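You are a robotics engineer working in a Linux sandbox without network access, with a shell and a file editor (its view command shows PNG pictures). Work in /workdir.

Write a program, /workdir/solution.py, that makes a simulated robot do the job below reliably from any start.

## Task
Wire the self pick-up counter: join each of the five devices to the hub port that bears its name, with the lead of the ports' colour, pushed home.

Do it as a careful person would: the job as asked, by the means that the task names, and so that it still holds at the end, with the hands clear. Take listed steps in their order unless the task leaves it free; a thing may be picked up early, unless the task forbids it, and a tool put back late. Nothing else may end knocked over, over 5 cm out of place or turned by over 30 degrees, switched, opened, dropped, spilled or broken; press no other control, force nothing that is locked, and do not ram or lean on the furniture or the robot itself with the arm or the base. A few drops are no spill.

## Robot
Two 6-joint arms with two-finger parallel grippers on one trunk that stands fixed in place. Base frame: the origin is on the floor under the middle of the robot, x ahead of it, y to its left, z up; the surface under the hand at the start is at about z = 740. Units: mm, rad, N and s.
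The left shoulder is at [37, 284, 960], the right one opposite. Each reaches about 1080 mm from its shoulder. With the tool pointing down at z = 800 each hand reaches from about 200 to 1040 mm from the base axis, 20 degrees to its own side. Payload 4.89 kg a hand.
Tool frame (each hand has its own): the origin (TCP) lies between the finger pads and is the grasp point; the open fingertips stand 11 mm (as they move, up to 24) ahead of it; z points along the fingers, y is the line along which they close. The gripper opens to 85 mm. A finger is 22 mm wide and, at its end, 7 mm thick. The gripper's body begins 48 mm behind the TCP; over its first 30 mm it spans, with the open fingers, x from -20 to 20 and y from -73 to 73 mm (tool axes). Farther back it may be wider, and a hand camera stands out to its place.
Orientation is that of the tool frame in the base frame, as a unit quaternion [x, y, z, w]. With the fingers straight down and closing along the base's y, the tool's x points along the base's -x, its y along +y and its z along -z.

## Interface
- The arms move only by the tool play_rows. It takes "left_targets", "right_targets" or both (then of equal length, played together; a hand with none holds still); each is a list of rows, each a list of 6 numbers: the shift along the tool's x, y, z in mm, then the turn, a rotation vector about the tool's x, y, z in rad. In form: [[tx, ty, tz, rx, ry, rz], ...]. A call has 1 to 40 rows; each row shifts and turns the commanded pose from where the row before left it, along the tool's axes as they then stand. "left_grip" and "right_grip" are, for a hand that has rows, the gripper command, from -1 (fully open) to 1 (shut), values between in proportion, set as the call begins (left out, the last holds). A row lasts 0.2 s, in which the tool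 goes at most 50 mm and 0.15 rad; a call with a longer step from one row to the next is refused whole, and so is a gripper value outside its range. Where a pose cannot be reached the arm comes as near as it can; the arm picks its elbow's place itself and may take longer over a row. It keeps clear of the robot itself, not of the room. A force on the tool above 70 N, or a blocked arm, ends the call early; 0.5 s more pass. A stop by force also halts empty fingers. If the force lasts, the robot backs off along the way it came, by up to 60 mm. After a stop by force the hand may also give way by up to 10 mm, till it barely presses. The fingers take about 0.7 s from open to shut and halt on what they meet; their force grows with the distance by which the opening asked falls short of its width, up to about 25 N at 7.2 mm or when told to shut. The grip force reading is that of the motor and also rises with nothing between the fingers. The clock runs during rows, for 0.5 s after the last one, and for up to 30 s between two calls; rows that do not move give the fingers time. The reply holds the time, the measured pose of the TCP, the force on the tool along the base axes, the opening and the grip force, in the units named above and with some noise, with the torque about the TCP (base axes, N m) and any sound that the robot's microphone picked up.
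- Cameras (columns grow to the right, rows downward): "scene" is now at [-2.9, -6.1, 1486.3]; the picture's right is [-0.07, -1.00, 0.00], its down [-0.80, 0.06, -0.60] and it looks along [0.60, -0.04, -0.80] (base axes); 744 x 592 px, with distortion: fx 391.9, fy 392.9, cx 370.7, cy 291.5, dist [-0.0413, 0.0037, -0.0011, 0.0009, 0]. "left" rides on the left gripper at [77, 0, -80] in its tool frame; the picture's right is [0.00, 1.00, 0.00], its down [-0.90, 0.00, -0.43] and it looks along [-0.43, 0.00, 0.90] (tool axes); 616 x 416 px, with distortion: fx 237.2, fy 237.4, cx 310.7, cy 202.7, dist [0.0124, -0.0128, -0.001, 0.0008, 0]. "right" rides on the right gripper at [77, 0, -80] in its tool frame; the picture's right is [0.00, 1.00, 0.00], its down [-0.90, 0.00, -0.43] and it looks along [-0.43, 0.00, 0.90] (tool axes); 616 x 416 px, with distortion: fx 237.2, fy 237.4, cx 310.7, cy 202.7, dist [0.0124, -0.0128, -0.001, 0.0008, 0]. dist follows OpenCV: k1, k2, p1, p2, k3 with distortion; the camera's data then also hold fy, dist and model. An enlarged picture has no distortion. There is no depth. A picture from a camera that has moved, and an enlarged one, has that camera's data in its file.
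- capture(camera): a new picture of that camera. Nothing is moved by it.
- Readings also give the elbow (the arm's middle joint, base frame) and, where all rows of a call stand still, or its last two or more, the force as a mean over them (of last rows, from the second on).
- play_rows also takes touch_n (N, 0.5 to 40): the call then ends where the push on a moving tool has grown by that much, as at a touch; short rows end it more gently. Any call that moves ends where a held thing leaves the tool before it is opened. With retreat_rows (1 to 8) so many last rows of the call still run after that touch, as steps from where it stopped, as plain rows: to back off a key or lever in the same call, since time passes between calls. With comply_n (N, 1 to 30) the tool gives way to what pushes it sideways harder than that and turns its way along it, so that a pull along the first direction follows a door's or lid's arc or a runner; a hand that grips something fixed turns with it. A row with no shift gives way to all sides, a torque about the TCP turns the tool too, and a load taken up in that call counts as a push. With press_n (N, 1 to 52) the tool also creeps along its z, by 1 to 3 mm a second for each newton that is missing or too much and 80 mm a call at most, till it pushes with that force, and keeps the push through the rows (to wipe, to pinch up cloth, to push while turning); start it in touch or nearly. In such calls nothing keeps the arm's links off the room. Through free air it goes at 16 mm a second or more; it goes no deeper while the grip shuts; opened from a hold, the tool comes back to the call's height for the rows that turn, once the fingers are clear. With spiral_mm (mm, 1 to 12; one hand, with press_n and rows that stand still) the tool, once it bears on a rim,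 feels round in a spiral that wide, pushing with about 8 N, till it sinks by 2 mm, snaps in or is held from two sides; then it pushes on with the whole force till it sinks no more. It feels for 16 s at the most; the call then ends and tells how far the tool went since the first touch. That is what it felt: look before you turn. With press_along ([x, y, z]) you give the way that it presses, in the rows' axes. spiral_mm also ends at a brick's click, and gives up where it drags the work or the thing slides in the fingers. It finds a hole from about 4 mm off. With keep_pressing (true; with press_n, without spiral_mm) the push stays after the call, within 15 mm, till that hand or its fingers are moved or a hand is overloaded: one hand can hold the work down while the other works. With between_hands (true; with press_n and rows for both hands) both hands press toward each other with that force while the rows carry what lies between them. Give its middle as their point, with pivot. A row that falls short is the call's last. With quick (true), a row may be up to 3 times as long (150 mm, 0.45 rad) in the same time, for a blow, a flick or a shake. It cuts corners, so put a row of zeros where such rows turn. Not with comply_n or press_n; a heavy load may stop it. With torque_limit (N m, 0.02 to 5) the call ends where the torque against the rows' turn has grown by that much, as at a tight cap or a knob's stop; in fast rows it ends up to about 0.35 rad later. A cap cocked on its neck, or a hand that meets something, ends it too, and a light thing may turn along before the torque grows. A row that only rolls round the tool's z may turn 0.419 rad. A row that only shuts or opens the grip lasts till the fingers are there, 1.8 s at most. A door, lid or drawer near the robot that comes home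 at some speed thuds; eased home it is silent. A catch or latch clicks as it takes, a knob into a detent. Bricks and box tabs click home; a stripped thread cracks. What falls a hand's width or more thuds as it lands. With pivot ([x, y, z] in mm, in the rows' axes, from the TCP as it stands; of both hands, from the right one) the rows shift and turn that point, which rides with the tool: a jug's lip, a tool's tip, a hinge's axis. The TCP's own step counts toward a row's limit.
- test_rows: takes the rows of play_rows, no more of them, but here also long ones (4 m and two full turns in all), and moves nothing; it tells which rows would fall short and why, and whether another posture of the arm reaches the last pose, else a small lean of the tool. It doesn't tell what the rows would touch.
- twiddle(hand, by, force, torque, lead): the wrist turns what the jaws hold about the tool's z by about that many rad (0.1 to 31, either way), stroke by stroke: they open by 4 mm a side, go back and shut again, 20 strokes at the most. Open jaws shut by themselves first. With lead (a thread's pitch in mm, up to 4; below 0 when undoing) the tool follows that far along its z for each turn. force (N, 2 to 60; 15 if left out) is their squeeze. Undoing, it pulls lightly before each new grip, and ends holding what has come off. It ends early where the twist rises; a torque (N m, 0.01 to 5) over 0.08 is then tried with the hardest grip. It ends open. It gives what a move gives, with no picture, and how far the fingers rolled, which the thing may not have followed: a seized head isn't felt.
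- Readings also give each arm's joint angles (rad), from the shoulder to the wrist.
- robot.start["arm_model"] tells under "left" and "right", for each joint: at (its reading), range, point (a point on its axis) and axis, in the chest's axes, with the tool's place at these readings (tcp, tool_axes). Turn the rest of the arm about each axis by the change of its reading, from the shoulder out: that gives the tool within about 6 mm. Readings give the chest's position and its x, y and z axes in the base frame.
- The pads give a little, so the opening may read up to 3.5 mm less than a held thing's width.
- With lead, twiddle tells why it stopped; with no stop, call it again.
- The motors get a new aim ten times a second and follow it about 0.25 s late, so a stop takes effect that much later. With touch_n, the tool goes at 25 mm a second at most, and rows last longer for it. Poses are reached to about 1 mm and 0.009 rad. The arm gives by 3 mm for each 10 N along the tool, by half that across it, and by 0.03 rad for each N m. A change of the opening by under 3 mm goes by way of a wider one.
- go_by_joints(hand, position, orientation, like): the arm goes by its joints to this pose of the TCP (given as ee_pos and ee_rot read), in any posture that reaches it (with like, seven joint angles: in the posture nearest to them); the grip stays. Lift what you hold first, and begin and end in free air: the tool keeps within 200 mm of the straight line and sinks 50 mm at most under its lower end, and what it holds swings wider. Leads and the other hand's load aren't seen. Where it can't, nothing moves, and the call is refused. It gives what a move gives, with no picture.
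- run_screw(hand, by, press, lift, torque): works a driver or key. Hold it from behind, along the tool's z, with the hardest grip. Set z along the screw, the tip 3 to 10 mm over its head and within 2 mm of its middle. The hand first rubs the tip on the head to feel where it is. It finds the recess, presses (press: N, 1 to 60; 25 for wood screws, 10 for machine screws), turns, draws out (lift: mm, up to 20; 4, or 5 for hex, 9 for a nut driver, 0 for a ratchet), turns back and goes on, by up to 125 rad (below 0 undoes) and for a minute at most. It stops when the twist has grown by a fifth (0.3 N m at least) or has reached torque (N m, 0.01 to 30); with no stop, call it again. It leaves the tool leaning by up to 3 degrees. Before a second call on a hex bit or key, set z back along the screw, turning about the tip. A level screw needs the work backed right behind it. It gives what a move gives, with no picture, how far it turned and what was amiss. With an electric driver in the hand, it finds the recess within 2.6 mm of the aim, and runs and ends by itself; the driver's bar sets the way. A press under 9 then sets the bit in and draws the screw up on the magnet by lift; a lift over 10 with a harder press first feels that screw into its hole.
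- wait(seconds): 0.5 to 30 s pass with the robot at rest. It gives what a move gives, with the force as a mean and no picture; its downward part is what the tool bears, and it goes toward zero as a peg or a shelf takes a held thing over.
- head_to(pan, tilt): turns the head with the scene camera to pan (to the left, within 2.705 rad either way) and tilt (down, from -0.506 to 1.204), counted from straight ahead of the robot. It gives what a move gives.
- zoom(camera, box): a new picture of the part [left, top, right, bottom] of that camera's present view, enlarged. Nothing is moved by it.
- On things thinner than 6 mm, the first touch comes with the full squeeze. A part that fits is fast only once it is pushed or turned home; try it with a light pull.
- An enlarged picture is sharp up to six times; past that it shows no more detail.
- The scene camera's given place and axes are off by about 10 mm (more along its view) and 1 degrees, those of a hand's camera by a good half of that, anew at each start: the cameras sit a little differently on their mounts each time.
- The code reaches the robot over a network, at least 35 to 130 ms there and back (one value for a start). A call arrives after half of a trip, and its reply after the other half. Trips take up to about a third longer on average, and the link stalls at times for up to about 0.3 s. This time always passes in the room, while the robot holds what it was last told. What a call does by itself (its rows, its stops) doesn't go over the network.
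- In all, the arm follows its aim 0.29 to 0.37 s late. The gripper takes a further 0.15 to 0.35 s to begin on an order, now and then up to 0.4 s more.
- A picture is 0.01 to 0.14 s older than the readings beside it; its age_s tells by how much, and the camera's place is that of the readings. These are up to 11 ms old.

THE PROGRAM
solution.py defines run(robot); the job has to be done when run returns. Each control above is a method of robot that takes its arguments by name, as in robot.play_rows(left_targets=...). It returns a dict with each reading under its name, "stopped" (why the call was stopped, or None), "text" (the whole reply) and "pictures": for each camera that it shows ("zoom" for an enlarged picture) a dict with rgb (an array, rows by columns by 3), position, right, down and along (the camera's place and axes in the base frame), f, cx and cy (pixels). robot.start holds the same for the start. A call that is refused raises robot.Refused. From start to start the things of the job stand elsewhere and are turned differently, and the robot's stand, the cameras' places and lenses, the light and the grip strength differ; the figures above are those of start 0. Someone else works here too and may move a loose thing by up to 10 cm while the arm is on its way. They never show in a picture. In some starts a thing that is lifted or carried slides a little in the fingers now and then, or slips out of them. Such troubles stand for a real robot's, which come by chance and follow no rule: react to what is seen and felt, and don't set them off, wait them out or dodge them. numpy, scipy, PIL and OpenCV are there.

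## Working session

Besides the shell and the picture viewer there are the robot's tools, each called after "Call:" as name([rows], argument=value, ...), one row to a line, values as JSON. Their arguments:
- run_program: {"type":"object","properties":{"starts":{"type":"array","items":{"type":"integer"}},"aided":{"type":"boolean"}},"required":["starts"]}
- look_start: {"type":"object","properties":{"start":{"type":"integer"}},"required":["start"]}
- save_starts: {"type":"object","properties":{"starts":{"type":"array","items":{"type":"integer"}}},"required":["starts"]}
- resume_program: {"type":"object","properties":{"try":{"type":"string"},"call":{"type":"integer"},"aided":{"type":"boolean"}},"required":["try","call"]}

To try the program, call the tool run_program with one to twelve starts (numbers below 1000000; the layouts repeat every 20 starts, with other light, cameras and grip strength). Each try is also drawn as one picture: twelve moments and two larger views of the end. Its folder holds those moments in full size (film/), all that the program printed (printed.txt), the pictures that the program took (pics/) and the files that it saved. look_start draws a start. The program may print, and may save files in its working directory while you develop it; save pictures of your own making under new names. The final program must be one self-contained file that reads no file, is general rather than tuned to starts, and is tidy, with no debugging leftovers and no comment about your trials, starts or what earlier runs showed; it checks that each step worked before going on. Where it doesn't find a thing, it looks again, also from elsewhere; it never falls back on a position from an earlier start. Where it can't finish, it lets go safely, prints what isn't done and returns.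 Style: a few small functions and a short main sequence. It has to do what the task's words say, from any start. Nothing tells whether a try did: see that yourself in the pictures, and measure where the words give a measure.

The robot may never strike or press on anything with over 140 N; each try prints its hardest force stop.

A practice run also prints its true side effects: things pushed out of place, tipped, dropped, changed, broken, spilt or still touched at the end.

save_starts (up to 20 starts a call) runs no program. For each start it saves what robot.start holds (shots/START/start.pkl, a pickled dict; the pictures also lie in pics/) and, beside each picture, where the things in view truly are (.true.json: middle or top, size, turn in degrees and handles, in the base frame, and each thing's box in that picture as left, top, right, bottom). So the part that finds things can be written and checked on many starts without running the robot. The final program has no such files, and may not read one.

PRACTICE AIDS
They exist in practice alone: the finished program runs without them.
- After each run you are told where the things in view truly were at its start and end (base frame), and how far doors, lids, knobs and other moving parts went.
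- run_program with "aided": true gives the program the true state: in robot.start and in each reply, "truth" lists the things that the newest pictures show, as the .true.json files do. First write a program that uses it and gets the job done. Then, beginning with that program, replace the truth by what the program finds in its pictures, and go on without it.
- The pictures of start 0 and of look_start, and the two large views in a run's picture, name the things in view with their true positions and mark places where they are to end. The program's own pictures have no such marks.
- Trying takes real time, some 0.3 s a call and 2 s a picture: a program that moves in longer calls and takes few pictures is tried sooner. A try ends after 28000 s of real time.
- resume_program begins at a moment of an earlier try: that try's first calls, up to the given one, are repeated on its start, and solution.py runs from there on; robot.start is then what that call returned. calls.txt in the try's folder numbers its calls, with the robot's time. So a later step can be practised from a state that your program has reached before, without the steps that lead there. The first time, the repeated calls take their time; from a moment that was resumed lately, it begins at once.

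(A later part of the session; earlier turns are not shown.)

```bash
cd /workdir && cat src/e_plug.py
```

```text
# ---------------------------------------------------------------- loose plugs

class Plug:
    """A plug's pose: its block's middle, then yaw, pitch and roll. Its x axis points to the tip."""

    def __init__(self, colour, pose, doubt=0., cover=0.):
        self.colour, self.shape, self.pose = colour, PLUGS[colour], np.array(pose, float)
        self.place, self.yaw = self.pose[:3], self.pose[3]
        self.axes = Rotation.from_euler('ZYX', self.pose[3:]).as_matrix()
        self.doubt, self.cover = doubt, cover


@lru_cache(maxsize=None)
def plug_parts(colour):
    """The corners of the convex parts that show a lead's colour: block, boot, cable stub, and a white one's tip."""
    width, height, tip = PLUGS[colour]
    signs = np.array(list(product((-1, 1), repeat=3)))
    ring = np.array([[0, np.cos(angle), np.sin(angle)] for angle in np.arange(8) * np.pi / 4])
    block = np.concatenate([signs * (np.array([BLOCK, width, height]) / 2 - ROUNDING * (1 - way / np.linalg.norm(way)))
                            for way in (signs[1:] + 1) / 2])
    boot = np.r_[3.8 * ring - [BLOCK / 2 - 2, 0, 0], 2.9 * ring - [BLOCK / 2 + BOOT, 0, 0]]
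    stub = np.r_[2.2 * ring - [BLOCK / 2 + BOOT - 2, 0, 0], 2.2 * ring - [BLOCK / 2 + BOOT + 5, 0, 0]]
    blade = signs * [tip / 2 + 1, 4, 1.5] + [BLOCK / 2 + tip / 2 - 1, 0, 0]
    return [block, boot, stub] + [blade] * (colour == 'white')


def outside(corners, pixels):
    """How far pixels lie outside the convex hull of corners; below zero within it."""
    hull = corners[cv2.convexHull(corners.astype(np.float32), returnPoints=False)[:, 0]]
    normals = (np.roll(hull, -1, axis=0) - hull)[:, ::-1] * [1, -1]
    normals /= np.linalg.norm(normals, axis=1, keepdims=True) + 1e-9
    return (pixels @ normals.T - (hull * normals).sum(axis=1)).max(axis=-1)


@lru_cache(maxsize=None)
def plug_templates(colour, step):
    """For each of YAWS, weights for the inside of a plug seen from above, its block alone, and the ring around it."""
    masks = []
    for yaw in YAWS:
        grid = plane_grid(np.zeros(3), heading(0), heading(np.pi / 2), 63, 63, step).reshape(-1, 3) @ turn(UP, yaw)
        distances = [outside(part[:, :2], grid[:, :2]) for part in plug_parts(colour)]
        nearest = np.min(distances, axis=0)
        masks.append([nearest < -.5, distances[0] < -1, (nearest > 2) & (nearest < 7) & (grid[:, 0] > -26)])
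    return (masks / np.sum(masks, axis=2, keepdims=True)).astype(np.float32).transpose(1, 2, 0)


def seated_plug(rack, index):
    return Plug(PORTS[index][0], np.r_[rack.point(BLOCK / 2, PORTS[index][1], PORT_RISE), rack.yaw, 0, 0])


def spot_plugs(picture, rack, middle, size, colours, seated):
    """Roughly finds the loose plugs in a square around middle, the surest first."""
    step, reach = 1.5, 21
    points = plane_grid(np.r_[middle[:2], rack.table_z + 7], heading(0), heading(np.pi / 2), size, size, step)
    out, along = rack.locate(points)
    shown = picture.shows(points) & (out > 0)
    near = shown & (out < 70)
    for plug in (seated_plug(rack, index) for index in seated):
        corners = picture.project(plug.place + np.concatenate(plug_parts(plug.colour)) @ plug.axes.T)
        shown[near] &= outside(corners, picture.project(points[near])) > 2
    allowed = shown & (out > 14) & (out < MAT[0]) & (along > MAT[1]) & (along < MAT[2])
    maps = lead_maps(picture.sample(points), table_colour(picture, middle, .6 * size))
    plugs = []
    for colour in colours:
        own, other = (match * shown for match in own_and_other(maps, colour))
        cells = allowed & (cv2.blur(own, (9, 9)) > .25) & (cv2.blur(np.maximum(own, other), (7, 7)) > .6)
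        own, other = (sliding_window_view(np.pad(match, reach), (2 * reach + 1,) * 2)[cells]
                      .reshape(-1, (2 * reach + 1) ** 2) for match in (own, np.minimum(other, 1 - own)))
        inner, block, ring = plug_templates(colour, step)
        scores, covers, places = (2 * own + other) @ inner - 1.5 * own @ ring - 1, other @ block, points[cells]
        while scores.size and scores.max() > .3:
            cell, yaw = np.unravel_index(scores.argmax(), scores.shape)
            plugs.append(Plug(colour, np.r_[places[cell], YAWS[yaw], 0, 0], 1 - scores.max(), covers[cell, yaw]))
            scores[np.linalg.norm(places - places[cell], axis=1) < 22] = 0
    return sorted(plugs, key=lambda plug: plug.doubt)


def fit_plug(pictures, rack, rough):
    """Fits a plug's outline to pictures from two places; its doubt is the share of the outline that stays empty."""
    colour, (width, height, _) = rough.colour, rough.shape

    def patches(step):
        for picture in pictures:
            points = plane_grid(rough.place, heading(rough.yaw), heading(rough.yaw + np.pi / 2), 64, 40, step)
            scale = picture.f / np.linalg.norm(rough.place - picture.place)
            rgb = picture.sample(points, cv2.GaussianBlur(picture.rgb, (0, 0), .4 * step * scale))
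            own, other = own_and_other(lead_maps(rgb, table_colour(picture, rough.place, 120)), colour)
            yield picture, picture.project(points), own, 1 - cv2.dilate(other, np.ones((3, 3))), scale

    def misfits(pose, views, softness):
        plug, rows = Plug(colour, pose), []
        parts = [plug.place + part @ plug.axes.T for part in plug_parts(colour)]
        if colour == 'white':  # its lower sides take on the table's tint
            parts[0][:, 2] = np.maximum(parts[0][:, 2], parts[0][:, 2].max() - WHITE_TOP)
        for picture, pixels, own, weight, scale in views:
            distance = np.min([outside(picture.project(part), pixels) for part in parts], axis=0)
            rows.append(((expit(-distance / scale / softness) - own) * weight).ravel())
        return np.concatenate(rows + [[(pose[2] - rack.table_z - height / 2) / 6, 3 * pose[4], np.sin(pose[5])]])

    def refine(pose, views, softness):
        return least_squares(misfits, pose, args=(views, softness), x_scale=[1, 1, 1, .05, .05, .1],
                             ftol=1e-3, max_nfev=25)

    coarse = list(patches(1.2))
    fits = [refine(rough.pose + [0, 0, 0, flip, 0, roll], coarse, .45) for flip in (0, np.pi) for roll in (.1, 1.4)]
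    fit = refine(min(fits, key=lambda fit: fit.cost).x, list(patches(.5)), .25)
    return Plug(colour, fit.x, np.sum(np.maximum(fit.fun[:-3], 0) ** 2) * .5 ** 2 / (len(pictures) * BLOCK * width))


def spot_crossings(picture, rack, middle):
    """Pairs (upper, lower) of leads that cross: the upper one fills a gap between two pieces of the lower one."""
    points = plane_grid(middle + 4 * UP, rack.left, rack.inward, 480, 270, 1.)
    maps = lead_maps(picture.sample(points), table_colour(picture, middle))
    lines = [cv2.line(np.zeros((41, 41), np.uint8), (0, 20 - rise), (40, 20 + rise), 1) for rise in range(-20, 21, 2)]

    def bridged(mask):
        return np.any([cv2.morphologyEx(np.uint8(mask), cv2.MORPH_CLOSE, line) for line in lines], axis=0)

    pairs = set()
    for lower, match in maps.items():
        mask = cv2.morphologyEx(np.uint8(match > .5), cv2.MORPH_OPEN, np.ones((2, 2)))
        _, labels, boxes, _ = cv2.connectedComponentsWithStats(mask)
        pieces = [labels == label for label in np.flatnonzero((boxes[:, 2] > 32) & (boxes[:, 4] > 150))[1:]]
        if len(pieces) > 1:
            gaps = bridged(np.any(pieces, axis=0)) & ~np.any([bridged(piece) for piece in pieces], axis=0)
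            pairs |= {(upper, lower) for upper in maps if upper != lower and (maps[upper][gaps] > .5).sum() > 18}
    return pairs
```

```bash
cd /workdir && cat src/f_hand.py
```

```text
# ---------------------------------------------------------------- planning

def gripper_outline(opening):
    """Points on the gripper in the tool frame, from its half sizes at heights over the fingertips."""
    finger = opening / 2
    heights = [0, 6, 7, 38, 45, 60, 95, 130]
    widths = [finger + 7, finger + 7, finger + 14, finger + 14, 40 + finger / 2, 52, 67, 67]
    depths = [11, 11, 11, 11, 14, 20, 20, 20]
    return np.array([[x * np.interp(t, heights, depths), y * np.interp(t, heights, widths), FINGER_REACH - t]
                     for t in np.r_[heights, np.arange(3, 130, 4)] for x in (-1, 0, 1) for y in np.linspace(-1, 1, 9)])


def is_clear(rack, seated, place, axes, opening):
    """Whether the gripper can come down to a pose without touching the devices, their plugs or the things beside."""
    points = place + gripper_outline(opening) @ axes.T
    (out, along), rise = rack.locate(points), points[:, 2] - rack.table_z
    hits = (out < 2) & (along > RACK_SPAN[0]) & (along < RACK_SPAN[1]) & (rise < RACK_HEIGHT)
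    hits |= (along < MAT[1]) & (rise < RACK_HEIGHT)
    for index in seated:
        hits |= (out < BLOCK + BOOT + 3) & (np.abs(along - PORTS[index][1]) < 11) & (rise < PORT_RISE + 9)
    return not hits.any()


def pose_on_table(rack, point, axes, opening, least=1.8):
    """The pose with the fingertips at point, drawn back along the fingers as far as the table demands."""
    place = point - FINGER_REACH * axes[:, 2]
    lowest = (place + gripper_outline(opening) @ axes.T)[:, 2].min()
    return place - max(0, rack.table_z + least - lowest) / -axes[2, 2] * axes[:, 2], axes


def plan_grasp(rack, seated, plug):
    """A grasp with the camera behind the plug: upright, or leaning a little off an obstacle."""
    opening = plug.shape.width + 10
    for lean, back in product((0, .19, -.19), (3, 7)):
        axes = pointing_down(plug.yaw, -plug.pose[4]) @ turn([1, 0, 0], lean)
        tips = plug.place - back * plug.axes[:, 0] + (plug.shape.height / 2 - 2) * axes[:, 2]
        pose = pose_on_table(rack, tips, axes, opening, 1 if lean else 1.8)
        if is_clear(rack, seated, *pose, opening):
            return pose
    return None


def plan_rake(rack, seated, plug, tries):
    """The poses by which the shut fingers reach behind a plug and draw it towards the middle of the table."""
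    way = 1 if rack.locate(plug.place)[0] < 130 else -1
    yaw = rack.yaw + np.copysign(np.pi / 2, np.sin(plug.yaw - rack.yaw))
    axes = turn(rack.left, -.6 * way) @ pointing_down(yaw)
    for back, gap in product(np.roll([30, 45, 15, 0] if way > 0 else [8, 30, 0], -tries), (26, 20, 14)):
        out, along = rack.locate(plug.place - back * heading(plug.yaw))
        place, _ = pose_on_table(rack, rack.point(max(out - way * gap, 7), along, 0), axes, 0)
        end = place - way * 85 * rack.inward
        if all(is_clear(rack, seated, point, axes, 0) for point in np.linspace(place, end, 9)):
            return [(point, axes) for point in (place + 110 * UP, place, end, end + 110 * UP)]
    return None


def plan_landing(rack, seated, plug, grasp, picture, tries):
    """How far along the plug the fingers come down to miss what lies across it, how far they stay up so as not
    to catch a cable beside it, and how far they then draw it back so that its tip lifts nothing."""
    place, axes = grasp
    width, _, tip = plug.shape
    along = heading(plug.yaw)
    points = plane_grid(plug.place + 3 * UP - 3 * along, along, heading(plug.yaw + np.pi / 2), 120, width + 32, 1.)
    own, other = own_and_other(lead_maps(picture.sample(points), table_colour(picture, plug.place, 120)), plug.colour)
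    anything, sides = np.maximum(own, other), np.r_[:14, -14:0]
    thick = cv2.morphologyEx(anything, cv2.MORPH_OPEN, np.ones((8, 8)))[sides].mean(axis=0)
    across, beside = other[19:-19].mean(axis=0) > .35, anything[sides[5:-5]].mean(axis=0)
    clutter = np.convolve(across + beside + 5 * thick, np.ones(27), 'same')
    shifts = [shift for shift in range(-44, 45, 2)
              if is_clear(rack, seated, place + shift * along, axes, width + 10)]
    landing = min(shifts, key=lambda shift: clutter[60 + shift] + abs(shift) / 12 + tries * np.sin(shift / 9 + 2 * tries)
                  + 3 * across[47:60 + shift].sum() * (shift > 0))
    covered = np.flatnonzero((across & (np.convolve(beside, np.ones(15), 'same') > 1))[47:int(80 + tip)])
    withdrawal = min(38 + tip - covered[0], 4 - min(shifts)) if covered.size else 0
    tips = (place + FINGER_REACH * axes[:, 2])[2] - rack.table_z
    crowded = landing or beside[47:74].max() > .08
    return landing, max(0, 5.3 - tips) if crowded else 0, withdrawal


def plan_carry(rack, plug, grasp, index, other_end, draw_out):
    """The poses from over a grasp to over a port. The arc is the higher, the more slack it makes, so that the
    cable folds instead of pushing. With draw_out, the lead is first drawn to the left from under the others."""
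    place, axes = grasp
    stops = [(place + 55 * UP, axes)]
    slack = np.linalg.norm(plug.place - other_end) - np.linalg.norm(rack.port(index) - other_end)
    height = np.clip(85 + .55 * slack, 125, 220)
    if draw_out:
        stops += [(rack.point(draw_out, 570, 160), axes), (rack.point(draw_out, 480, 270), axes)]
        height = 260
    along = (rack.locate(stops[-1][0])[1] + PORTS[index][1]) / 2
    half_turned = pointing_down(rack.yaw + np.angle(np.exp(1j * (plug.yaw - rack.yaw))) / 2)
    return stops + [(rack.point(100, along, height), half_turned),
                    (rack.point(50, PORTS[index][1], .45 * height + 60), pointing_down(rack.yaw))]


def plan_hang(rack, index, lane):
    """The poses that lift a whole lead by one plug, lay it down afresh and bring that plug back over its port."""
    along = PORTS[index][1]
    way = np.sign(along - PORTS[mate(index)][1])
    foot = np.clip(along - 330 * way, -350, 270)
    axes = pointing_down(rack.yaw + way * np.pi / 2)
    return [(rack.point(lane, along, 200), pointing_down(rack.yaw)), (rack.point(lane, foot + 55 * way, 560), axes),
            (rack.point(lane, foot + 55 * way, 480), axes), (rack.point(lane, foot + 150 * way, 370), axes),
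            (rack.point(lane, foot + 270 * way, 230), axes), (rack.point(50, along, 130), pointing_down(rack.yaw))]


# ---------------------------------------------------------------- handling a plug

def inspect(arm, rack, seated, rough):
    """Looks at a plug from its side and from above; returns its pose and the picture from above, or None."""
    axes = pointing_down(rough.yaw)
    over = rough.place + axes @ [-70, 0, -143]
    beside = 100 * np.copysign(1, axes[:, 1] @ (rack.point(150, 0, 0) - rough.place)) * axes[:, 1]
    pictures = []
    for place in (over + beside, over):
        arm.move((place, axes), rest=2, opening=85)
        pictures.append(arm.look_at(rough.place))
    found = spot_plugs(pictures[1], rack, rough.place, 130, [rough.colour], seated)
    plug = found and fit_plug(pictures, rack, found[0])
    log_fit(arm, rack, rough, found, plug)
    return (plug, pictures[1]) if plug and plug.doubt < .16 else (None, None)


def rise(arm, rack):
    """Goes straight up until the fingers are clear of the devices."""
    arm.move(np.r_[arm.aim[:2], max(arm.aim[2], rack.table_z + 125)], step=20)


def rake(arm, rack, stops):
    over, (start, _), (end, _), _ = stops
    if arm.move(over, opening=0) and arm.move(start + 25 * UP, step=20):
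        arm.move(start, step=5, touch_n=5)
        log('  rake', (arm.place - start).round(1), arm.read('force'))
        arm.move(arm.aim + .15 * (end - start), start + .3 * (end - start), end, step=5, touch_n=15)
        log('  raked', (arm.place - start).round(1), arm.read('force'))
    rise(arm, rack)


def pick(arm, plug, grasp, landing, shallow, withdrawal):
    """Takes a plug, first pushing aside what lies across it. Returns its place and direction in the tool frame,
    or None if the fingers hold anything other than just the plug."""
    place, axes = grasp[0] + shallow * UP, grasp[1]
    width, height, _ = plug.shape
    along = heading(plug.yaw)
    start = place + landing * along
    arm.move((start + 95 * UP, axes), opening=width + 10)
    arm.move((start + 22 * UP, axes), step=20)
    if np.linalg.norm(arm.place - start - 22 * UP) > 4:
        return None
    arm.move(start, step=5, touch_n=10)
    log('  down', landing, round(shallow, 1), 'W%d' % withdrawal if withdrawal else '', (arm.place - start).round(1), arm.read('force').round())
    if arm.place[2] > start[2] + 4:
        return None
    if landing:
        arm.move(place - 5 * np.sign(landing) * along, place, step=4, touch_n=12)
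        log('  ploughed', (arm.place - place).round(1), arm.read('force'))
    arm.grip(0)
    hold = (plug.place - arm.place) @ arm.axes * [1, 0, 1], plug.axes[:, 0] @ arm.axes
    first = arm.read('opening')
    arm.move(arm.aim + 3 * UP, arm.aim + 3 * UP - withdrawal * along, arm.aim + 14 * UP - withdrawal * along, step=6)
    log('  grip', first, arm.read('opening'))
    if height - 1.5 < arm.read('opening') < width + .95:
        return hold
    arm.move(arm.aim - 12 * UP, step=7)
    return None


def lies_on_side(arm, plug):
    width, height, _ = plug.shape
    return width > height and arm.read('opening') < (width + height) / 2


def put_down(arm, rack, point, axes):
    """Lowers the held plug onto the table."""
    place, axes = pose_on_table(rack, point + 5 * UP, axes, arm.read('opening') + 10, 3)
    arm.move(arm.aim + 30 * UP, (place + 70 * UP, axes), step=25)
    arm.move(place + 15 * UP, step=20)
    arm.move(place, step=5, touch_n=4)


def lay_flat(arm, rack, tries):
    """Rolls a plug that is held by its top and bottom, and puts it down pointing at the rack."""
    for roll, shift in product((1.05 * (-1) ** tries, -1.05 * (-1) ** tries), (0, 90, -90)):
        point = rack.point(125, np.clip(rack.locate(arm.place)[1] + shift, -250, 250), 0)
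        axes = pointing_down(rack.yaw) @ turn([1, 0, 0], roll)
        above = point + 130 * UP, pointing_down(rack.yaw)
        if arm.reaches(arm.aim + 50 * UP, above, (point + 90 * UP, axes), point + 30 * UP):
            arm.move(arm.aim + 50 * UP, above, step=20)
            return put_down(arm, rack, point, axes)
    return put_down(arm, rack, arm.place * [1, 1, 0] + rack.table_z * UP, arm.aim_axes)


def push_home(arm, rack, home):
    """Pushes the held plug along its port to the tool's place home and on, then eases off."""
    if arm.move(home + 10 * rack.inward, step=1.2, touch_n=22):
        snapped = arm.heard('snap')
        log('  pressed', (arm.place - home).round(1), arm.read('force'), heard(arm.reply))
        arm.move(arm.aim + min(0, arm.read('force') @ rack.inward + 3) / 3.3 * rack.inward, step=2)
        return snapped
    return arm.heard('snap')


def plug_in(arm, rack, plug, hold, index):
    """Brings the held plug down in front of its port and pushes it in, feeling for the hole if need be."""
    offset, direction = hold
    axes = pointing_down(rack.yaw, np.arctan2(direction[2], -direction[0]))
    home = seated_plug(rack, index).place - axes @ offset
    before = home - (plug.shape.tip + 5) * rack.inward
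    if not (arm.move((before - 12 * rack.inward, axes), step=14) and arm.move(before, step=4, rest=1)):
        return False
    log_held(arm, rack, index, home)
    snapped = push_home(arm, rack, home)
    log('  push', (arm.place - home).round(1), arm.read('force'), 'SNAP' if snapped else '')
    if not snapped and arm.read('opening') > 5:
        arm.move(arm.aim - 2 * rack.inward, step=2)
        arm.move(rest=3, press_n=24, press_along=(rack.inward @ axes).tolist(), spiral_mm=6)
        snapped = arm.heard('snap')
        log('  spiral', (arm.place - home).round(1), arm.read('force'), heard(arm.reply))
    if not snapped:
        arm.move(arm.aim - 30 * rack.inward, step=4)
    return snapped


def take_seated(arm, rack, index):
    """Grips a plug in its port; returns its place and direction in the tool frame, or None."""
    plug = seated_plug(rack, index)
    width, height, _ = plug.shape
    place = plug.place - 3 * rack.inward + (FINGER_REACH + 2 - height / 2) * UP
    arm.move((place + 95 * UP, pointing_down(rack.yaw)), opening=width + 10)
    arm.move(place + 22 * UP, step=20)
    if arm.move(place, step=5, touch_n=6):
        arm.grip(0)
        arm.move(rest=2)
        log('  took', arm.read('opening'))
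        if abs(arm.read('opening') - width) < 1.2:
            return (plug.place - arm.place) @ arm.axes * [1, 0, 1], rack.inward @ arm.axes
    return None


def let_go(arm, rack, plug):
    arm.grip(max(arm.read('opening') + 4, plug.shape.width + 9))
    rise(arm, rack)
```

```bash
cd /workdir && cat src/g_main.py src/z_dev.py
```

```text
# ---------------------------------------------------------------- the job

def shows_plugged(picture, rack, index):
    colour, along = PORTS[index]
    width, height, _ = PLUGS[colour]
    points = plane_grid(rack.point(18, along, PORT_RISE + height / 2), rack.left, rack.inward, width - 6, 12, 1.)
    if not picture.shows(points).all():
        return False
    maps = lead_maps(picture.sample(points), table_colour(picture, rack.point(130, along, 0)))
    log('      seated', index, maps[colour].mean().round(2)) if maps[colour].mean() < .85 else None
    return maps[colour].mean() > .5


def survey(arms, rack, seated, shift):
    """Looks over the table with both hands; returns the ports that still hold their plugs, the loose plugs,
    and the pairs (upper, lower) of loose leads that cross."""
    views = []
    for arm in sorted(arms, key=lambda arm: arm.side * arm.place[1]):
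        along = arm.side * 205 - 20 + shift
        arm.move((rack.point(145, along, 310), pointing_down(rack.yaw)), rest=1, opening=85)
        views.append((arm.look((118, 0, 503, 260)), rack.point(150, along, 0)))
    seated = {index for index in seated if any(shows_plugged(picture, rack, index) for picture, _ in views)}
    colours = {colour for index, (colour, _) in enumerate(PORTS) if index not in seated}
    plugs = []
    for plug in sorted((plug for picture, middle in views
                        for plug in spot_plugs(picture, rack, middle, 600, colours, seated)), key=lambda p: p.doubt):
        if all(other.colour != plug.colour or np.linalg.norm(other.place - plug.place) > 22 for other in plugs):
            plugs.append(plug)
    crossings = {pair for picture, middle in views for pair in spot_crossings(picture, rack, middle)}
    return seated, plugs, {pair for pair in crossings if set(pair) <= colours}


def free_ports(rack, seated, plug, plugs):
    """The free ports of a plug's colour, the one for its own end of the lead first, and where the other end is."""
    both = [index for index, (colour, _) in enumerate(PORTS) if colour == plug.colour]
    ports = [index for index in both if index not in seated]
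    mates = [other.place for other in plugs if other.colour == plug.colour and other is not plug and other.doubt < .5]
    other_end = rack.port(sum(both) - ports[0]) if len(ports) == 1 else mates[0] if mates else rack.point(150, 0, 0)
    return ports if (plug.place - other_end) @ rack.left > 0 else ports[::-1], other_end


def choose_plug(rack, seated, plugs, crossings, tries):
    """Lead by lead, device end first. The devices right of the hub go first, those leads from the rack outward,
    but one at the table's edge before its neighbour. Covered, doubtful and stubborn plugs wait."""
    def cost(plug):
        ports, other_end = free_ports(rack, seated, plug, plugs)
        lane = rack.locate((plug.place + other_end) / 2)[0]
        left = plug.colour in LEFT_LEADS
        under = any(lower == plug.colour and (upper in LEFT_LEADS) == left for upper, lower in crossings)
        order = 900 + 100 * (plug.colour == 'red') if left else min(lane, 220 - lane / 10)
        order = -150 if len(ports) == 1 else order + 240 * under + 450 * (ports[0] in HUB)
        return order + 300 * plug.cover + 2000 * max(0, plug.doubt - .4) + 150 * tries(plug)
    return min((plug for plug in plugs if tries(plug) < MOST_TRIES), key=cost, default=None)


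def arm_for(arms, stops):
    """The first of the arms that reaches all stops; the other is parked."""
    for arm, other in (arms, arms[::-1]):
        park(other)
        if arm.reaches(*stops):
            return arm
    return None


def plan_wiring(arms, rack, seated, plug, plugs):
    """An arm, a port and a way there for a plug, or None if it can't be taken where it lies."""
    grasp = plan_grasp(rack, seated, plug)
    ports, other_end = free_ports(rack, seated, plug, plugs)
    buried = plug.colour in LEFT_LEADS and len(ports) == 2 and seated and rack.locate(other_end)[1] < 60
    for index in ports if grasp else []:
        for draw_out in (190, 150, 110, 0) if buried and index not in HUB else (0,):
            carry = plan_carry(rack, plug, grasp, index, other_end, draw_out)
            inserted = rack.point(17, PORTS[index][1], 55)
            arm = arm_for(arms if plug.place[1] + inserted[1] > 0 else arms[::-1], [carry[0], grasp, *carry, inserted])
            if arm:
                return arm, index, carry
    return None


def deliver(arm, rack, plug, hold, index, stops):
    """Carries the held plug through stops and plugs it in; failing that, puts it down on the table."""
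    home = arm.move(*stops, step=20) and plug_in(arm, rack, plug, hold, index)
    if not home and arm.read('opening') > 5:
        put_down(arm, rack, rack.point(105, np.clip(rack.locate(arm.place)[1], -380, 300), 0), pointing_down(rack.yaw))
    return home


def wire(arms, rack, seated, rough, plugs, tries):
    """Tries to put one loose plug into its port, or else to bring it within reach; returns the port if it snapped in."""
    plan = plan_wiring(arms, rack, seated, rough, plugs)
    log('PLUG', rough.colour, np.round(rack.locate(rough.place)), 'tries', tries, plan and (plan[0].name, plan[1], 'D' * (len(plan[2]) > 3)))
    arm, index, carry = plan or (None, None, None)
    plug, picture = inspect(arm, rack, seated, rough) if plan else (rough, None)
    grasp = plan and plug and plan_grasp(rack, seated, plug)
    if not grasp:
        stops = plug and plan_rake(rack, seated, plug, tries)
        arm = stops and arm_for(sorted(arms, key=lambda one: (one is not arm, -one.side * plug.place[1])), stops)
        if arm:
            rake(arm, rack, stops)
        return None
    hold = pick(arm, plug, grasp, *plan_landing(rack, seated, plug, grasp, picture, tries))
    home = False
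    if hold and lies_on_side(arm, plug):
        lay_flat(arm, rack, tries)
    elif hold:
        home = deliver(arm, rack, plug, hold, index, [arm.aim + 40 * UP, *carry[1:]])
    let_go(arm, rack, plug)
    return index if home else None


def lay_afresh(arms, rack, index, hangs):
    """Brings back the free end of a lead: pulls its other plug, lays the lead down anew and plugs that in again."""
    plug, stops = seated_plug(rack, index), plan_hang(rack, index, (140, 110, 170)[hangs])
    arm = arm_for(arms if plug.place[1] > 0 else arms[::-1], [stops[-1], plug.place + 20 * UP, *stops])
    log('PLUG', 'hang', index, arm and arm.name)
    hold = arm and take_seated(arm, rack, index)
    if hold and arm.move(arm.aim - 30 * rack.inward, step=3):
        deliver(arm, rack, plug, hold, index, stops)
    if arm:
        let_go(arm, rack, plug)


def run(robot):
    robot = Spy(robot)
    arms = [Arm(robot, name) for name in HANDS]
    rack = find_rack(robot, arms)
    if rack is None:
        print('Not done: the ports were not found, and no lead is plugged in.')
        return
    keep_calibration(rack, arms)
    seated, tried, hung, stalled = set(range(10) if RESUMED else ()), [], [], 0

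    def tries(plug):
        return sum(other.colour == plug.colour and np.linalg.norm(other.place - plug.place) < 70 for other in tried)

    for _ in range(MOST_ROUNDS):
        seated, plugs, crossings = survey(arms, rack, seated, (0, 45, -45)[stalled % 3])
        log_survey(rack, seated, plugs, crossings)
        if len(seated) == len(PORTS):
            break
        single = next((index for index in seated if mate(index) not in seated and hung.count(index) < MOST_HANGS), None)
        wanted = [plug for plug in plugs if single is None or plug.colour == PORTS[single][0]]
        plug = choose_plug(rack, seated, wanted, crossings, tries)
        stalled += 1
        if single is not None and stalled > (5 if plug else 1):
            lay_afresh(arms, rack, single, hung.count(single))
            hung, tried, stalled = hung + [single], [], 0
        elif plug:
            index = wire(arms, rack, seated, plug, plugs, tries(plug))
            seated, tried, stalled = (seated, tried + [plug], stalled) if index is None else (seated | {index}, [], 0)
        elif stalled > 2 and single is None:
            break
    for arm in arms:
        park(arm)
    missing = [f'{colour} (port {index + 1} from the left)' for index, (colour, _) in enumerate(PORTS) if index not in seated]
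    print('Not plugged in: ' + ', '.join(missing) if missing else 'All five leads are plugged in.')




import pickle as _pickle
_LOG = []
def log(*args):
    line = ' '.join(str(a) for a in args)
    with open('log.txt', 'a') as f: f.write('[%d] %s\n' % (len(_LOG), line))
def heard(reply):
    return [l for l in reply['text'].split('\n') if l.startswith('heard')]
class Spy:
    def __init__(self, robot):
        self._r = robot; self.start = robot.start; self.Refused = robot.Refused; self.last = robot.start
        if RESUMED: self.start = {**robot.wait(seconds=.5), 'pictures': {h: robot.capture(camera=h)['pictures'][h] for h in HANDS}}
        np.set_printoptions(suppress=True, linewidth=200)
    def __getattr__(self, name):
        fn = getattr(self._r, name)
        def call(**kw):
            r = fn(**kw); self.last = r
            _LOG.append(name)
            with open('calls.pkl', 'ab') as f: _pickle.dump((name, kw, {k: v for k, v in r.items()}), f)
            if heard(r) and heard(r) != ['heard: snap']: log('      ', name, heard(r))
            if r.get('stopped') and 'as was asked' not in r['stopped']: log('       STOP', r['stopped'])
            if name == 'play_rows' and 'out of reach' in r['text']: log('       SHORT', r['text'][r['text'].index('out of reach') + 45:].split('\n')[0])
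            return r
        return call
def _truth(reply):
    out = []
    for t in reply.get('truth', []):
        if t['name'].endswith(' plug'):
            c = t['name'].split()[0]; yaw = np.radians(t['yaw'] + 90)
            out.append((c, np.array(t['centre']) + heading(yaw) * (10 - PLUGS[c].tip) / 2, yaw, t))
    return out
def log_fit(arm, rack, rough, found, plug):
    if not plug: return log('  fit: nothing seen')
    text = '  fit %s z%.1f ypr %s doubt %.2f/%.3f' % (np.round(rack.locate(plug.place), 1), plug.place[2] - rack.table_z, np.degrees(plug.pose[3:]).round(), found[0].doubt, plug.doubt)
    T = [t for t in _truth(arm.robot.last) if t[0] == plug.colour and np.linalg.norm(t[1] - plug.place) < 30]
    if T: text += ' | err %s yaw %d tilt %d %s' % (((plug.place - T[0][1]) @ turn(UP, plug.yaw)).round(1), np.degrees((plug.yaw - T[0][2] + np.pi) % (2 * np.pi) - np.pi), T[0][3]['tilt'], T[0][3]['foot_top_z'])
    log(text)
def log_held(arm, rack, index, home):
    log('  before', (arm.place - home).round(1), arm.read('opening'))
    if DEBUG_PICS: arm.look((234, 205, 388, 309))
DEBUG_PICS = False
RESUMED = False
def log_survey(rack, seated, plugs, crossings=()):
    log('SURVEY', sorted(seated), ' '.join(u[0] + '>' + l[0] for u, l in crossings), ' '.join('%s(%d,%d,%d d%.2f%s)' % (p.colour[0], *rack.locate(p.place), np.degrees(p.yaw), p.doubt, ' c%.2f' % p.cover if p.cover > .03 else '') for p in plugs))
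def keep_calibration(rack, arms):
    _pickle.dump((rack.pose, [a.mount for a in arms]), open('calib.pkl', 'wb'))
```

```bash
cd /workdir && ls && ls tries 2>/dev/null | tail -30; cat lg.py mo.py t13.py; cat src/x_roll.py
```

```text
b.sh
ba1.py
base.py
build.sh
cl.py
dev.py
e1.py
e2.py
e3.py
e4.py
lg.py
m1.py
m2.py
m3.py
mo.py
mont.py
pics
runs
shots
solution.py
src
start0
t1.py
t10.py
t11.py
t12.py
t13.py
t14.py
t15.py
t2.py
t3.py
t4.py
t5.py
t6.py
t7.py
t8.py
t9.py
tmp
zm.py
import sys,re,glob
# condensed view of a run's log: smooth attempts in one word, the others in full
full='-a' in sys.argv
for pat in [a for a in sys.argv[1:] if a!='-a']:
  for f in sorted(glob.glob(f'/workdir/runs/{pat}*/log.txt')):
    print('\n==',f.split('/')[-2],end=' '); blocks=[]; last=''
    for l in open(f):
        l=l.rstrip(); n,t=l.split('] ',1); t=re.sub(r'\s+',' ',t).strip().replace('[ ','[').replace(' ]',']')
        if t.startswith('rack'): print(t[t.index('good'):],end=' '); continue
        if t.startswith('SURVEY'): last=t; continue
        if t.startswith('before') or t.startswith('STOP') and 'it sank and bears' in t: continue
        t=t.replace("['heard: snap']",'SNAP').replace('doubt ','d').replace(' tries ',' t').replace(' slack ',' s')
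        t=re.sub(r'; the commanded pose.*','',t)
        if t.startswith('PLUG'): blocks.append([n+'] '+t[5:]]); continue
        if t.startswith(('push','spiral','raked','ploughed')): t=re.sub(r'\] \[[^\]]*\]',']',t,count=1)
        if not blocks: blocks.append(['pre'])
        blocks[-1].append(t)
    for b in blocks:
        s=' | '.join(b); words=[t.split()[0] for t in b[1:]]
        if not full and ('SNAP' in s or words[-1:]==['raked']) and set(words)<={'fit','down','grip','push','rake','raked','ploughed','pressed'}:
            h=b[0].split(); print(h[0]+h[1][0]+('R' if 'rake' in words else '')+('P' if 'ploughed' in words else '')+('D' if "'D'" in b[0] else ''),end=' ')
        else: print('\n'+s)
    if '0, 1, 2, 3, 4, 5, 6, 7, 8, 9' not in last: print('\n'+last)
from t13 import *
# mo.py cols step run k k ... : mosaics of the surveys at/after those calls (-1 last, a all)
ims=[]
for a in sys.argv[3:]:
    if 'start' in a: run=a; rack,S=surveys(run); continue
    sel=S if a=='a' else [S[-1]] if a=='-1' else [s for s in S if int(a.split(':')[0])<=s[0]+2<=int(a.split(':')[1])] if ':' in a else [next(s for s in S if s[0]+2>=int(a))]
    for i,p in sel:
        im=mosaic(rack,p,float(sys.argv[2])); cv2.putText(im,f'{run} {i+2}',(4,im.shape[0]-6),0,.5,(0,255,255),1); ims.append(im)
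mont('tmp/a.png',ims,int(sys.argv[1]),1.0)
from t3 import *
import sys
exec(source('e_plug'))
def first_runs():
    out={}
    for d in sorted(glob.glob('runs/01*_start*'))+['runs/009_start6']:
        n=int(d.split('start')[1])%20
        out.setdefault(n,d.split('/')[1])
    return dict(sorted(out.items()))
def surveys(run):
    C=calls(run); pose,mounts=load(f'runs/{run}/calib.pkl'); rack=Rack(pose)
    Z=[i for i in range(1,len(C)) if C[i][0]=='zoom' and C[i][1]['box']==[118,0,503,260]]
    return rack,[(Z[k],[pic(C,i,mounts)[0] for i in Z[k:k+2]]) for k in range(0,len(Z)-1,2)]
def mosaic(rack,pics,step=1.5):
    pts=plane_grid(rack.point(140,-45,3),-rack.left,-rack.inward,900,330,step); out=0
    s=rack.locate(pts)[1]; pics=sorted(pics,key=lambda p:-p.place[1]); ims=[]
    for p in pics:
        im=p.sample(pts); ims.append(im*140/table_colour(p,rack.point(150,rack.locate(p.place)[1],0)).mean())
    return np.clip(np.where((s>-20)[...,None],*ims),0,255).astype(np.uint8)[...,::-1].copy()
if __name__=='__main__':
    ims=[]
    for n,run in first_runs().items():
        if len(sys.argv)>1 and str(n) not in sys.argv[1:]: continue
        rack,S=surveys(run); im=mosaic(rack,S[0][1]); cv2.putText(im,str(n),(4,22),0,.8,(0,255,255),2); ims.append(im)
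        print(n,open(f'runs/{run}/log.txt').readline().split('good')[1].strip(),end='; ')
    mont('tmp/a.png',ims,3,1.0)

def peek(robot, rack, label, colour='yellow'):
    r = robot.capture(camera='scene')
    T = [t for t in _truth(r) if t[0] == colour and t[3]['foot_top_z'][0] < 750]
    log('   peek', label, [(np.round(rack.locate(t[1])).tolist(), t[3]['yaw'] + 90, t[3]['tilt'], t[3]['foot_top_z']) for t in T])


def run(robot):
    robot = Spy(robot)
    arms = [Arm(robot, name) for name in HANDS]
    rack = find_rack(robot, arms)
    keep_calibration(rack, arms)
    seated, plugs, _ = survey(arms, rack, set(), 0)
    arm = arms[0]; park(arms[1])
    rough = max((p for p in plugs if p.colour == 'yellow' and p.doubt < .3), key=lambda p: p.place[1])
    plug, picture = inspect(arm, rack, set(), rough)
    grasp = plan_grasp(rack, set(), plug)
    hold = pick(arm, plug, grasp, 0, 0, 0)
    P = lambda o, s, h, yaw: (rack.point(o, s, h), pointing_down(rack.yaw + np.radians(yaw)))
    def path(name, *stops):
        for stop in stops:
            arm.move(P(*stop), step=20)
            peek(robot, rack, '%s %s' % (name, stop))
    # the draw-out as it is
    path('draw', (190, 570, 160, 90), (190, 480, 270, 90), (100, 330, 260, 45), (50, 185, 177, 0), (50, 185, 60, 0))
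    # hang, lay to the right, turn low
    arm.move(P(150, 185, 250, 0), P(150, -90, 560, 90), step=20)
    path('hangR', (150, -90, 470, 90), (150, 10, 370, 90), (150, 150, 200, 90), (150, 230, 90, 90), (100, 215, 80, 45), (50, 185, 60, 0))
    # draw from there, come back low
    path('low', (170, 300, 90, 90), (170, 530, 120, 90), (100, 400, 110, 45), (60, 260, 90, 10), (50, 185, 60, 0))
    # hang, lay to the left, to the hub
    arm.move(P(150, 185, 250, 0), P(130, 245, 560, -90), step=20)
    path('hangL', (130, 245, 470, -90), (150, 170, 370, -90), (170, 80, 200, -90), (130, 40, 90, -50), (50, 44, 60, 0))
    # hang, lay outward then in: a U with the free plug pointing at the rack
    arm.move(P(150, 100, 250, 0), P(130, 130, 560, 90), step=20)
    path('hangU', (130, 130, 470, 90), (200, 200, 370, 90), (200, 260, 220, 70), (110, 220, 110, 20), (50, 185, 60, 0))
    put_down(arm, rack, rack.point(100, 185, 0), pointing_down(rack.yaw))
    let_go(arm, rack, plug)
```

```bash
cd /workdir && python t13.py 0 3 4 5 7 8 9 11 12 13 14 16 17 18 10 >/dev/null; python -c "
from PIL import Image; print(Image.open('tmp/a.png').size)"; ls runs | tail -30 | tr '\n' ' '
```

```text
(1803, 1105)
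011_start16 011_start7 012_start1 012_start10 012_start7 013_start11 013_start12 013_start13 013_start14 013_start2 013_start3 013_start4 013_start5 013_start8 013_start9 014_start15 014_start17 014_start18 014_start19 015_start1 016_start1 017_start0 017_start12 017_start13 017_start3 017_start4 017_start5 017_start7 017_start8 018_start6 
```

View /workdir/tmp/a.png

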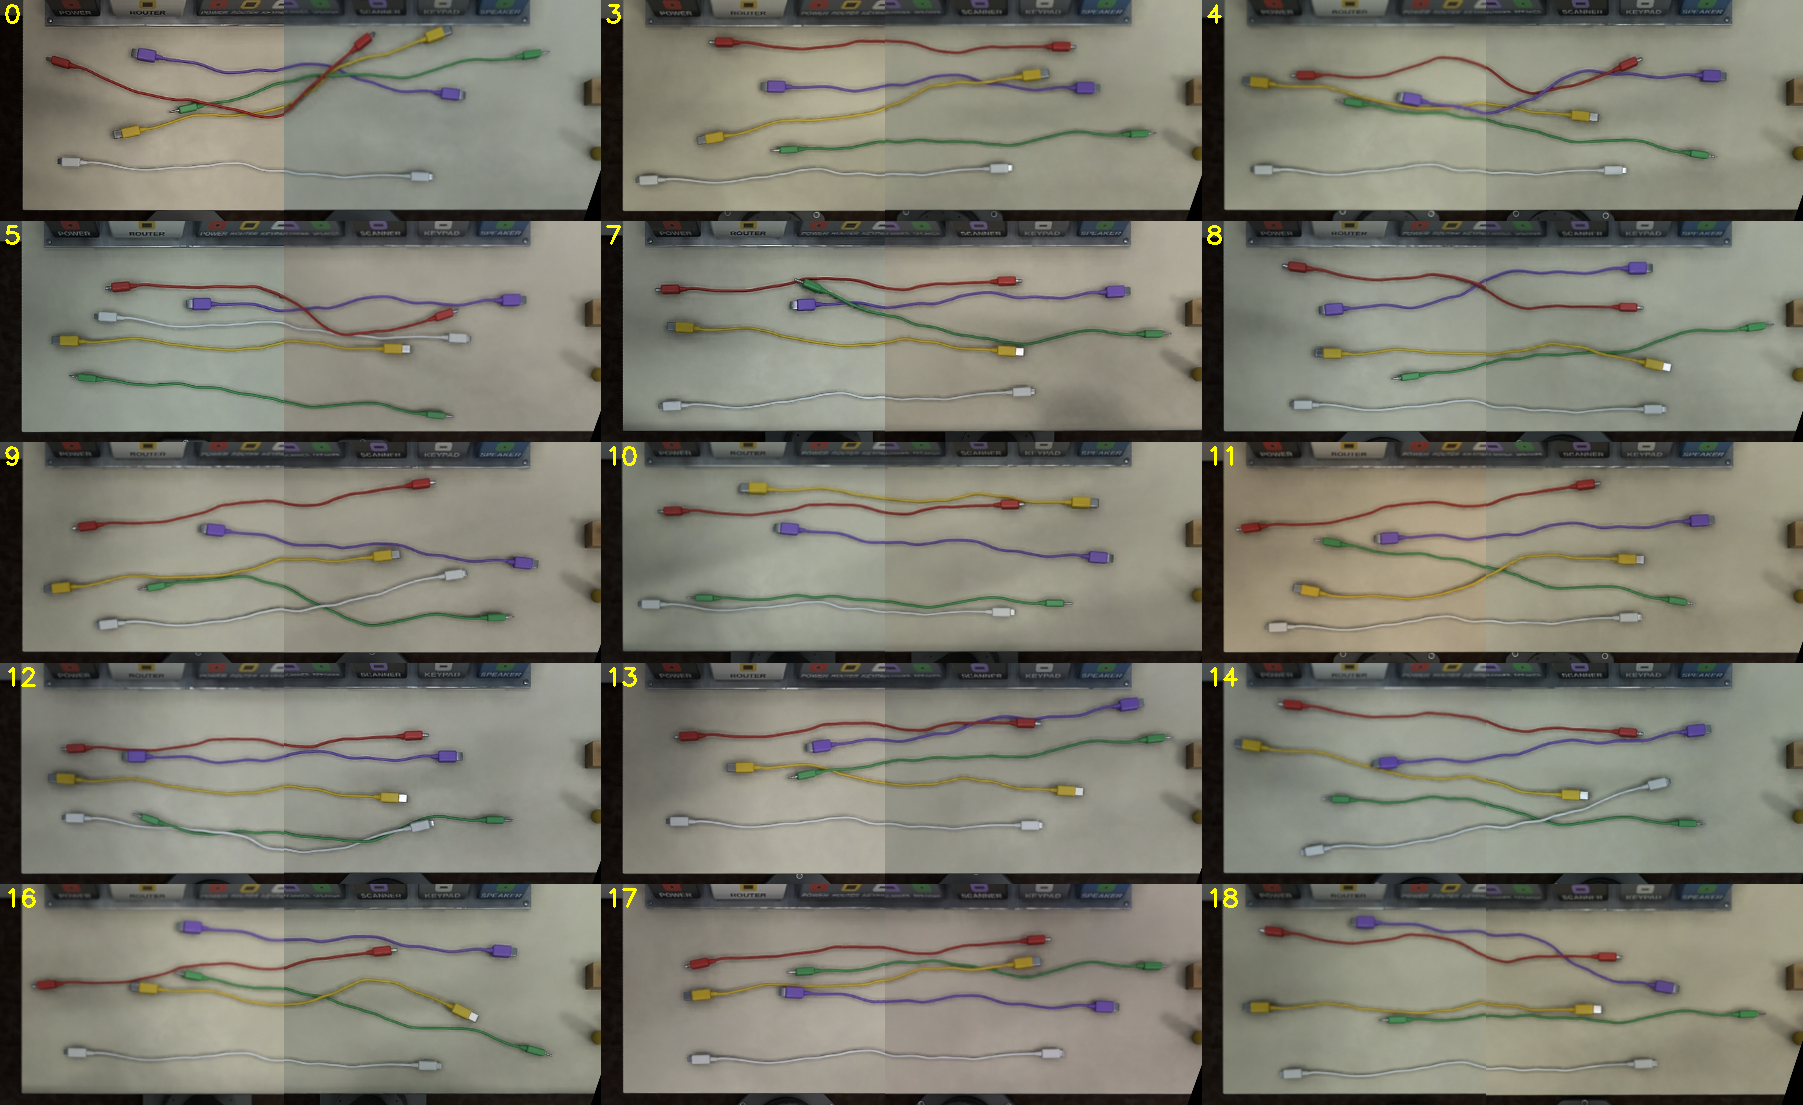

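```bash
cd /workdir && grep -h "STOP" runs/*/log.txt | sed 's/^\[[0-9]*\] *//' | sed 's/[0-9.]\+/N/g' | sort | uniq -c | sort -rn | cut -c1-220; grep -h "heard" runs/*/log.txt | grep -o "heard: [a-z ,]*" | sort | uniq -c; grep -n "left the\|slip" runs/*/log.txt | cut -c1-200 | head -20
```

```text
     15 STOP stopped in row N (left hand): the held thing left the tool; the commanded pose is now the measured one
     14 STOP stopped in row N (right hand): it sank and bears again, or is held from two sides; the commanded pose is now the measured one
      8 STOP stopped in row N (left hand): it sank and bears again, or is held from two sides; the commanded pose is now the measured one
      4 STOP stopped in row N (right hand): the held thing left the tool; the commanded pose is now the measured one
      3 STOP stopped in row N (left hand): the force on the tool passed its limit at N N (the readings are from after the stop); the commanded pose is now the measured one
     27 heard: pop
      1 heard: pop, thud, thud
    100 heard: snap
      2 heard: thud
      1 heard: thud, thud
runs/007_start1/log.txt:33:[155]        STOP stopped in row 14 (left hand): the held thing left the tool; the commanded pose is now the measured one
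runs/011_start16/log.txt:34:[118]        STOP stopped in row 7 (right hand): the held thing left the tool; the commanded pose is now the measured one
runs/017_start0/log.txt:16:[75]        STOP stopped in row 4 (left hand): the held thing left the tool; the commanded pose is now the measured one
runs/017_start0/log.txt:23:[94]        STOP stopped in row 4 (left hand): the held thing left the tool; the commanded pose is now the measured one
runs/017_start0/log.txt:68:[221]        STOP stopped in row 1 (left hand): the held thing left the tool; the commanded pose is now the measured one
runs/017_start0/log.txt:75:[241]        STOP stopped in row 9 (left hand): the held thing left the tool; the commanded pose is now the measured one
runs/017_start13/log.txt:40:[136]        STOP stopped in row 1 (right hand): the held thing left the tool; the commanded pose is now the measured one
runs/017_start4/log.txt:35:[120]        STOP stopped in row 4 (left hand): the held thing left the tool; the commanded pose is now the measured one
runs/017_start4/log.txt:42:[139]        STOP stopped in row 4 (left hand): the held thing left the tool; the commanded pose is now the measured one
runs/017_start4/log.txt:49:[158]        STOP stopped in row 4 (left hand): the held thing left the tool; the commanded pose is now the measured one
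runs/017_start4/log.txt:56:[176]        STOP stopped in row 1 (left hand): the held thing left the tool; the commanded pose is now the measured one
runs/017_start4/log.txt:63:[195]        STOP stopped in row 1 (left hand): the held thing left the tool; the commanded pose is now the measured one
runs/017_start5/log.txt:6:[39]        STOP stopped in row 1 (right hand): the held thing left the tool; the commanded pose is now the measured one
runs/017_start5/log.txt:19:[78]        STOP stopped in row 1 (left hand): the held thing left the tool; the commanded pose is now the measured one
runs/017_start5/log.txt:26:[97]        STOP stopped in row 1 (left hand): the held thing left the tool; the commanded pose is now the measured one
runs/017_start5/log.txt:33:[116]        STOP stopped in row 1 (left hand): the held thing left the tool; the commanded pose is now the measured one
runs/017_start5/log.txt:46:[155]        STOP stopped in row 4 (left hand): the held thing left the tool; the commanded pose is now the measured one
runs/017_start5/log.txt:65:[213]        STOP stopped in row 4 (right hand): the held thing left the tool; the commanded pose is now the measured one
runs/017_start8/log.txt:63:[210]        STOP stopped in row 1 (left hand): the held thing left the tool; the commanded pose is now the measured one
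```

```bash
cd /workdir && python mo.py 2 1.2 017_start0 -1 017_start7 -1 017_start8 -1 017_start12 -1 017_start13 -1 017_start3 -1 017_start5 -1 009_start6 -1 2>&1 | tail -2
```

```text
(no output)
```

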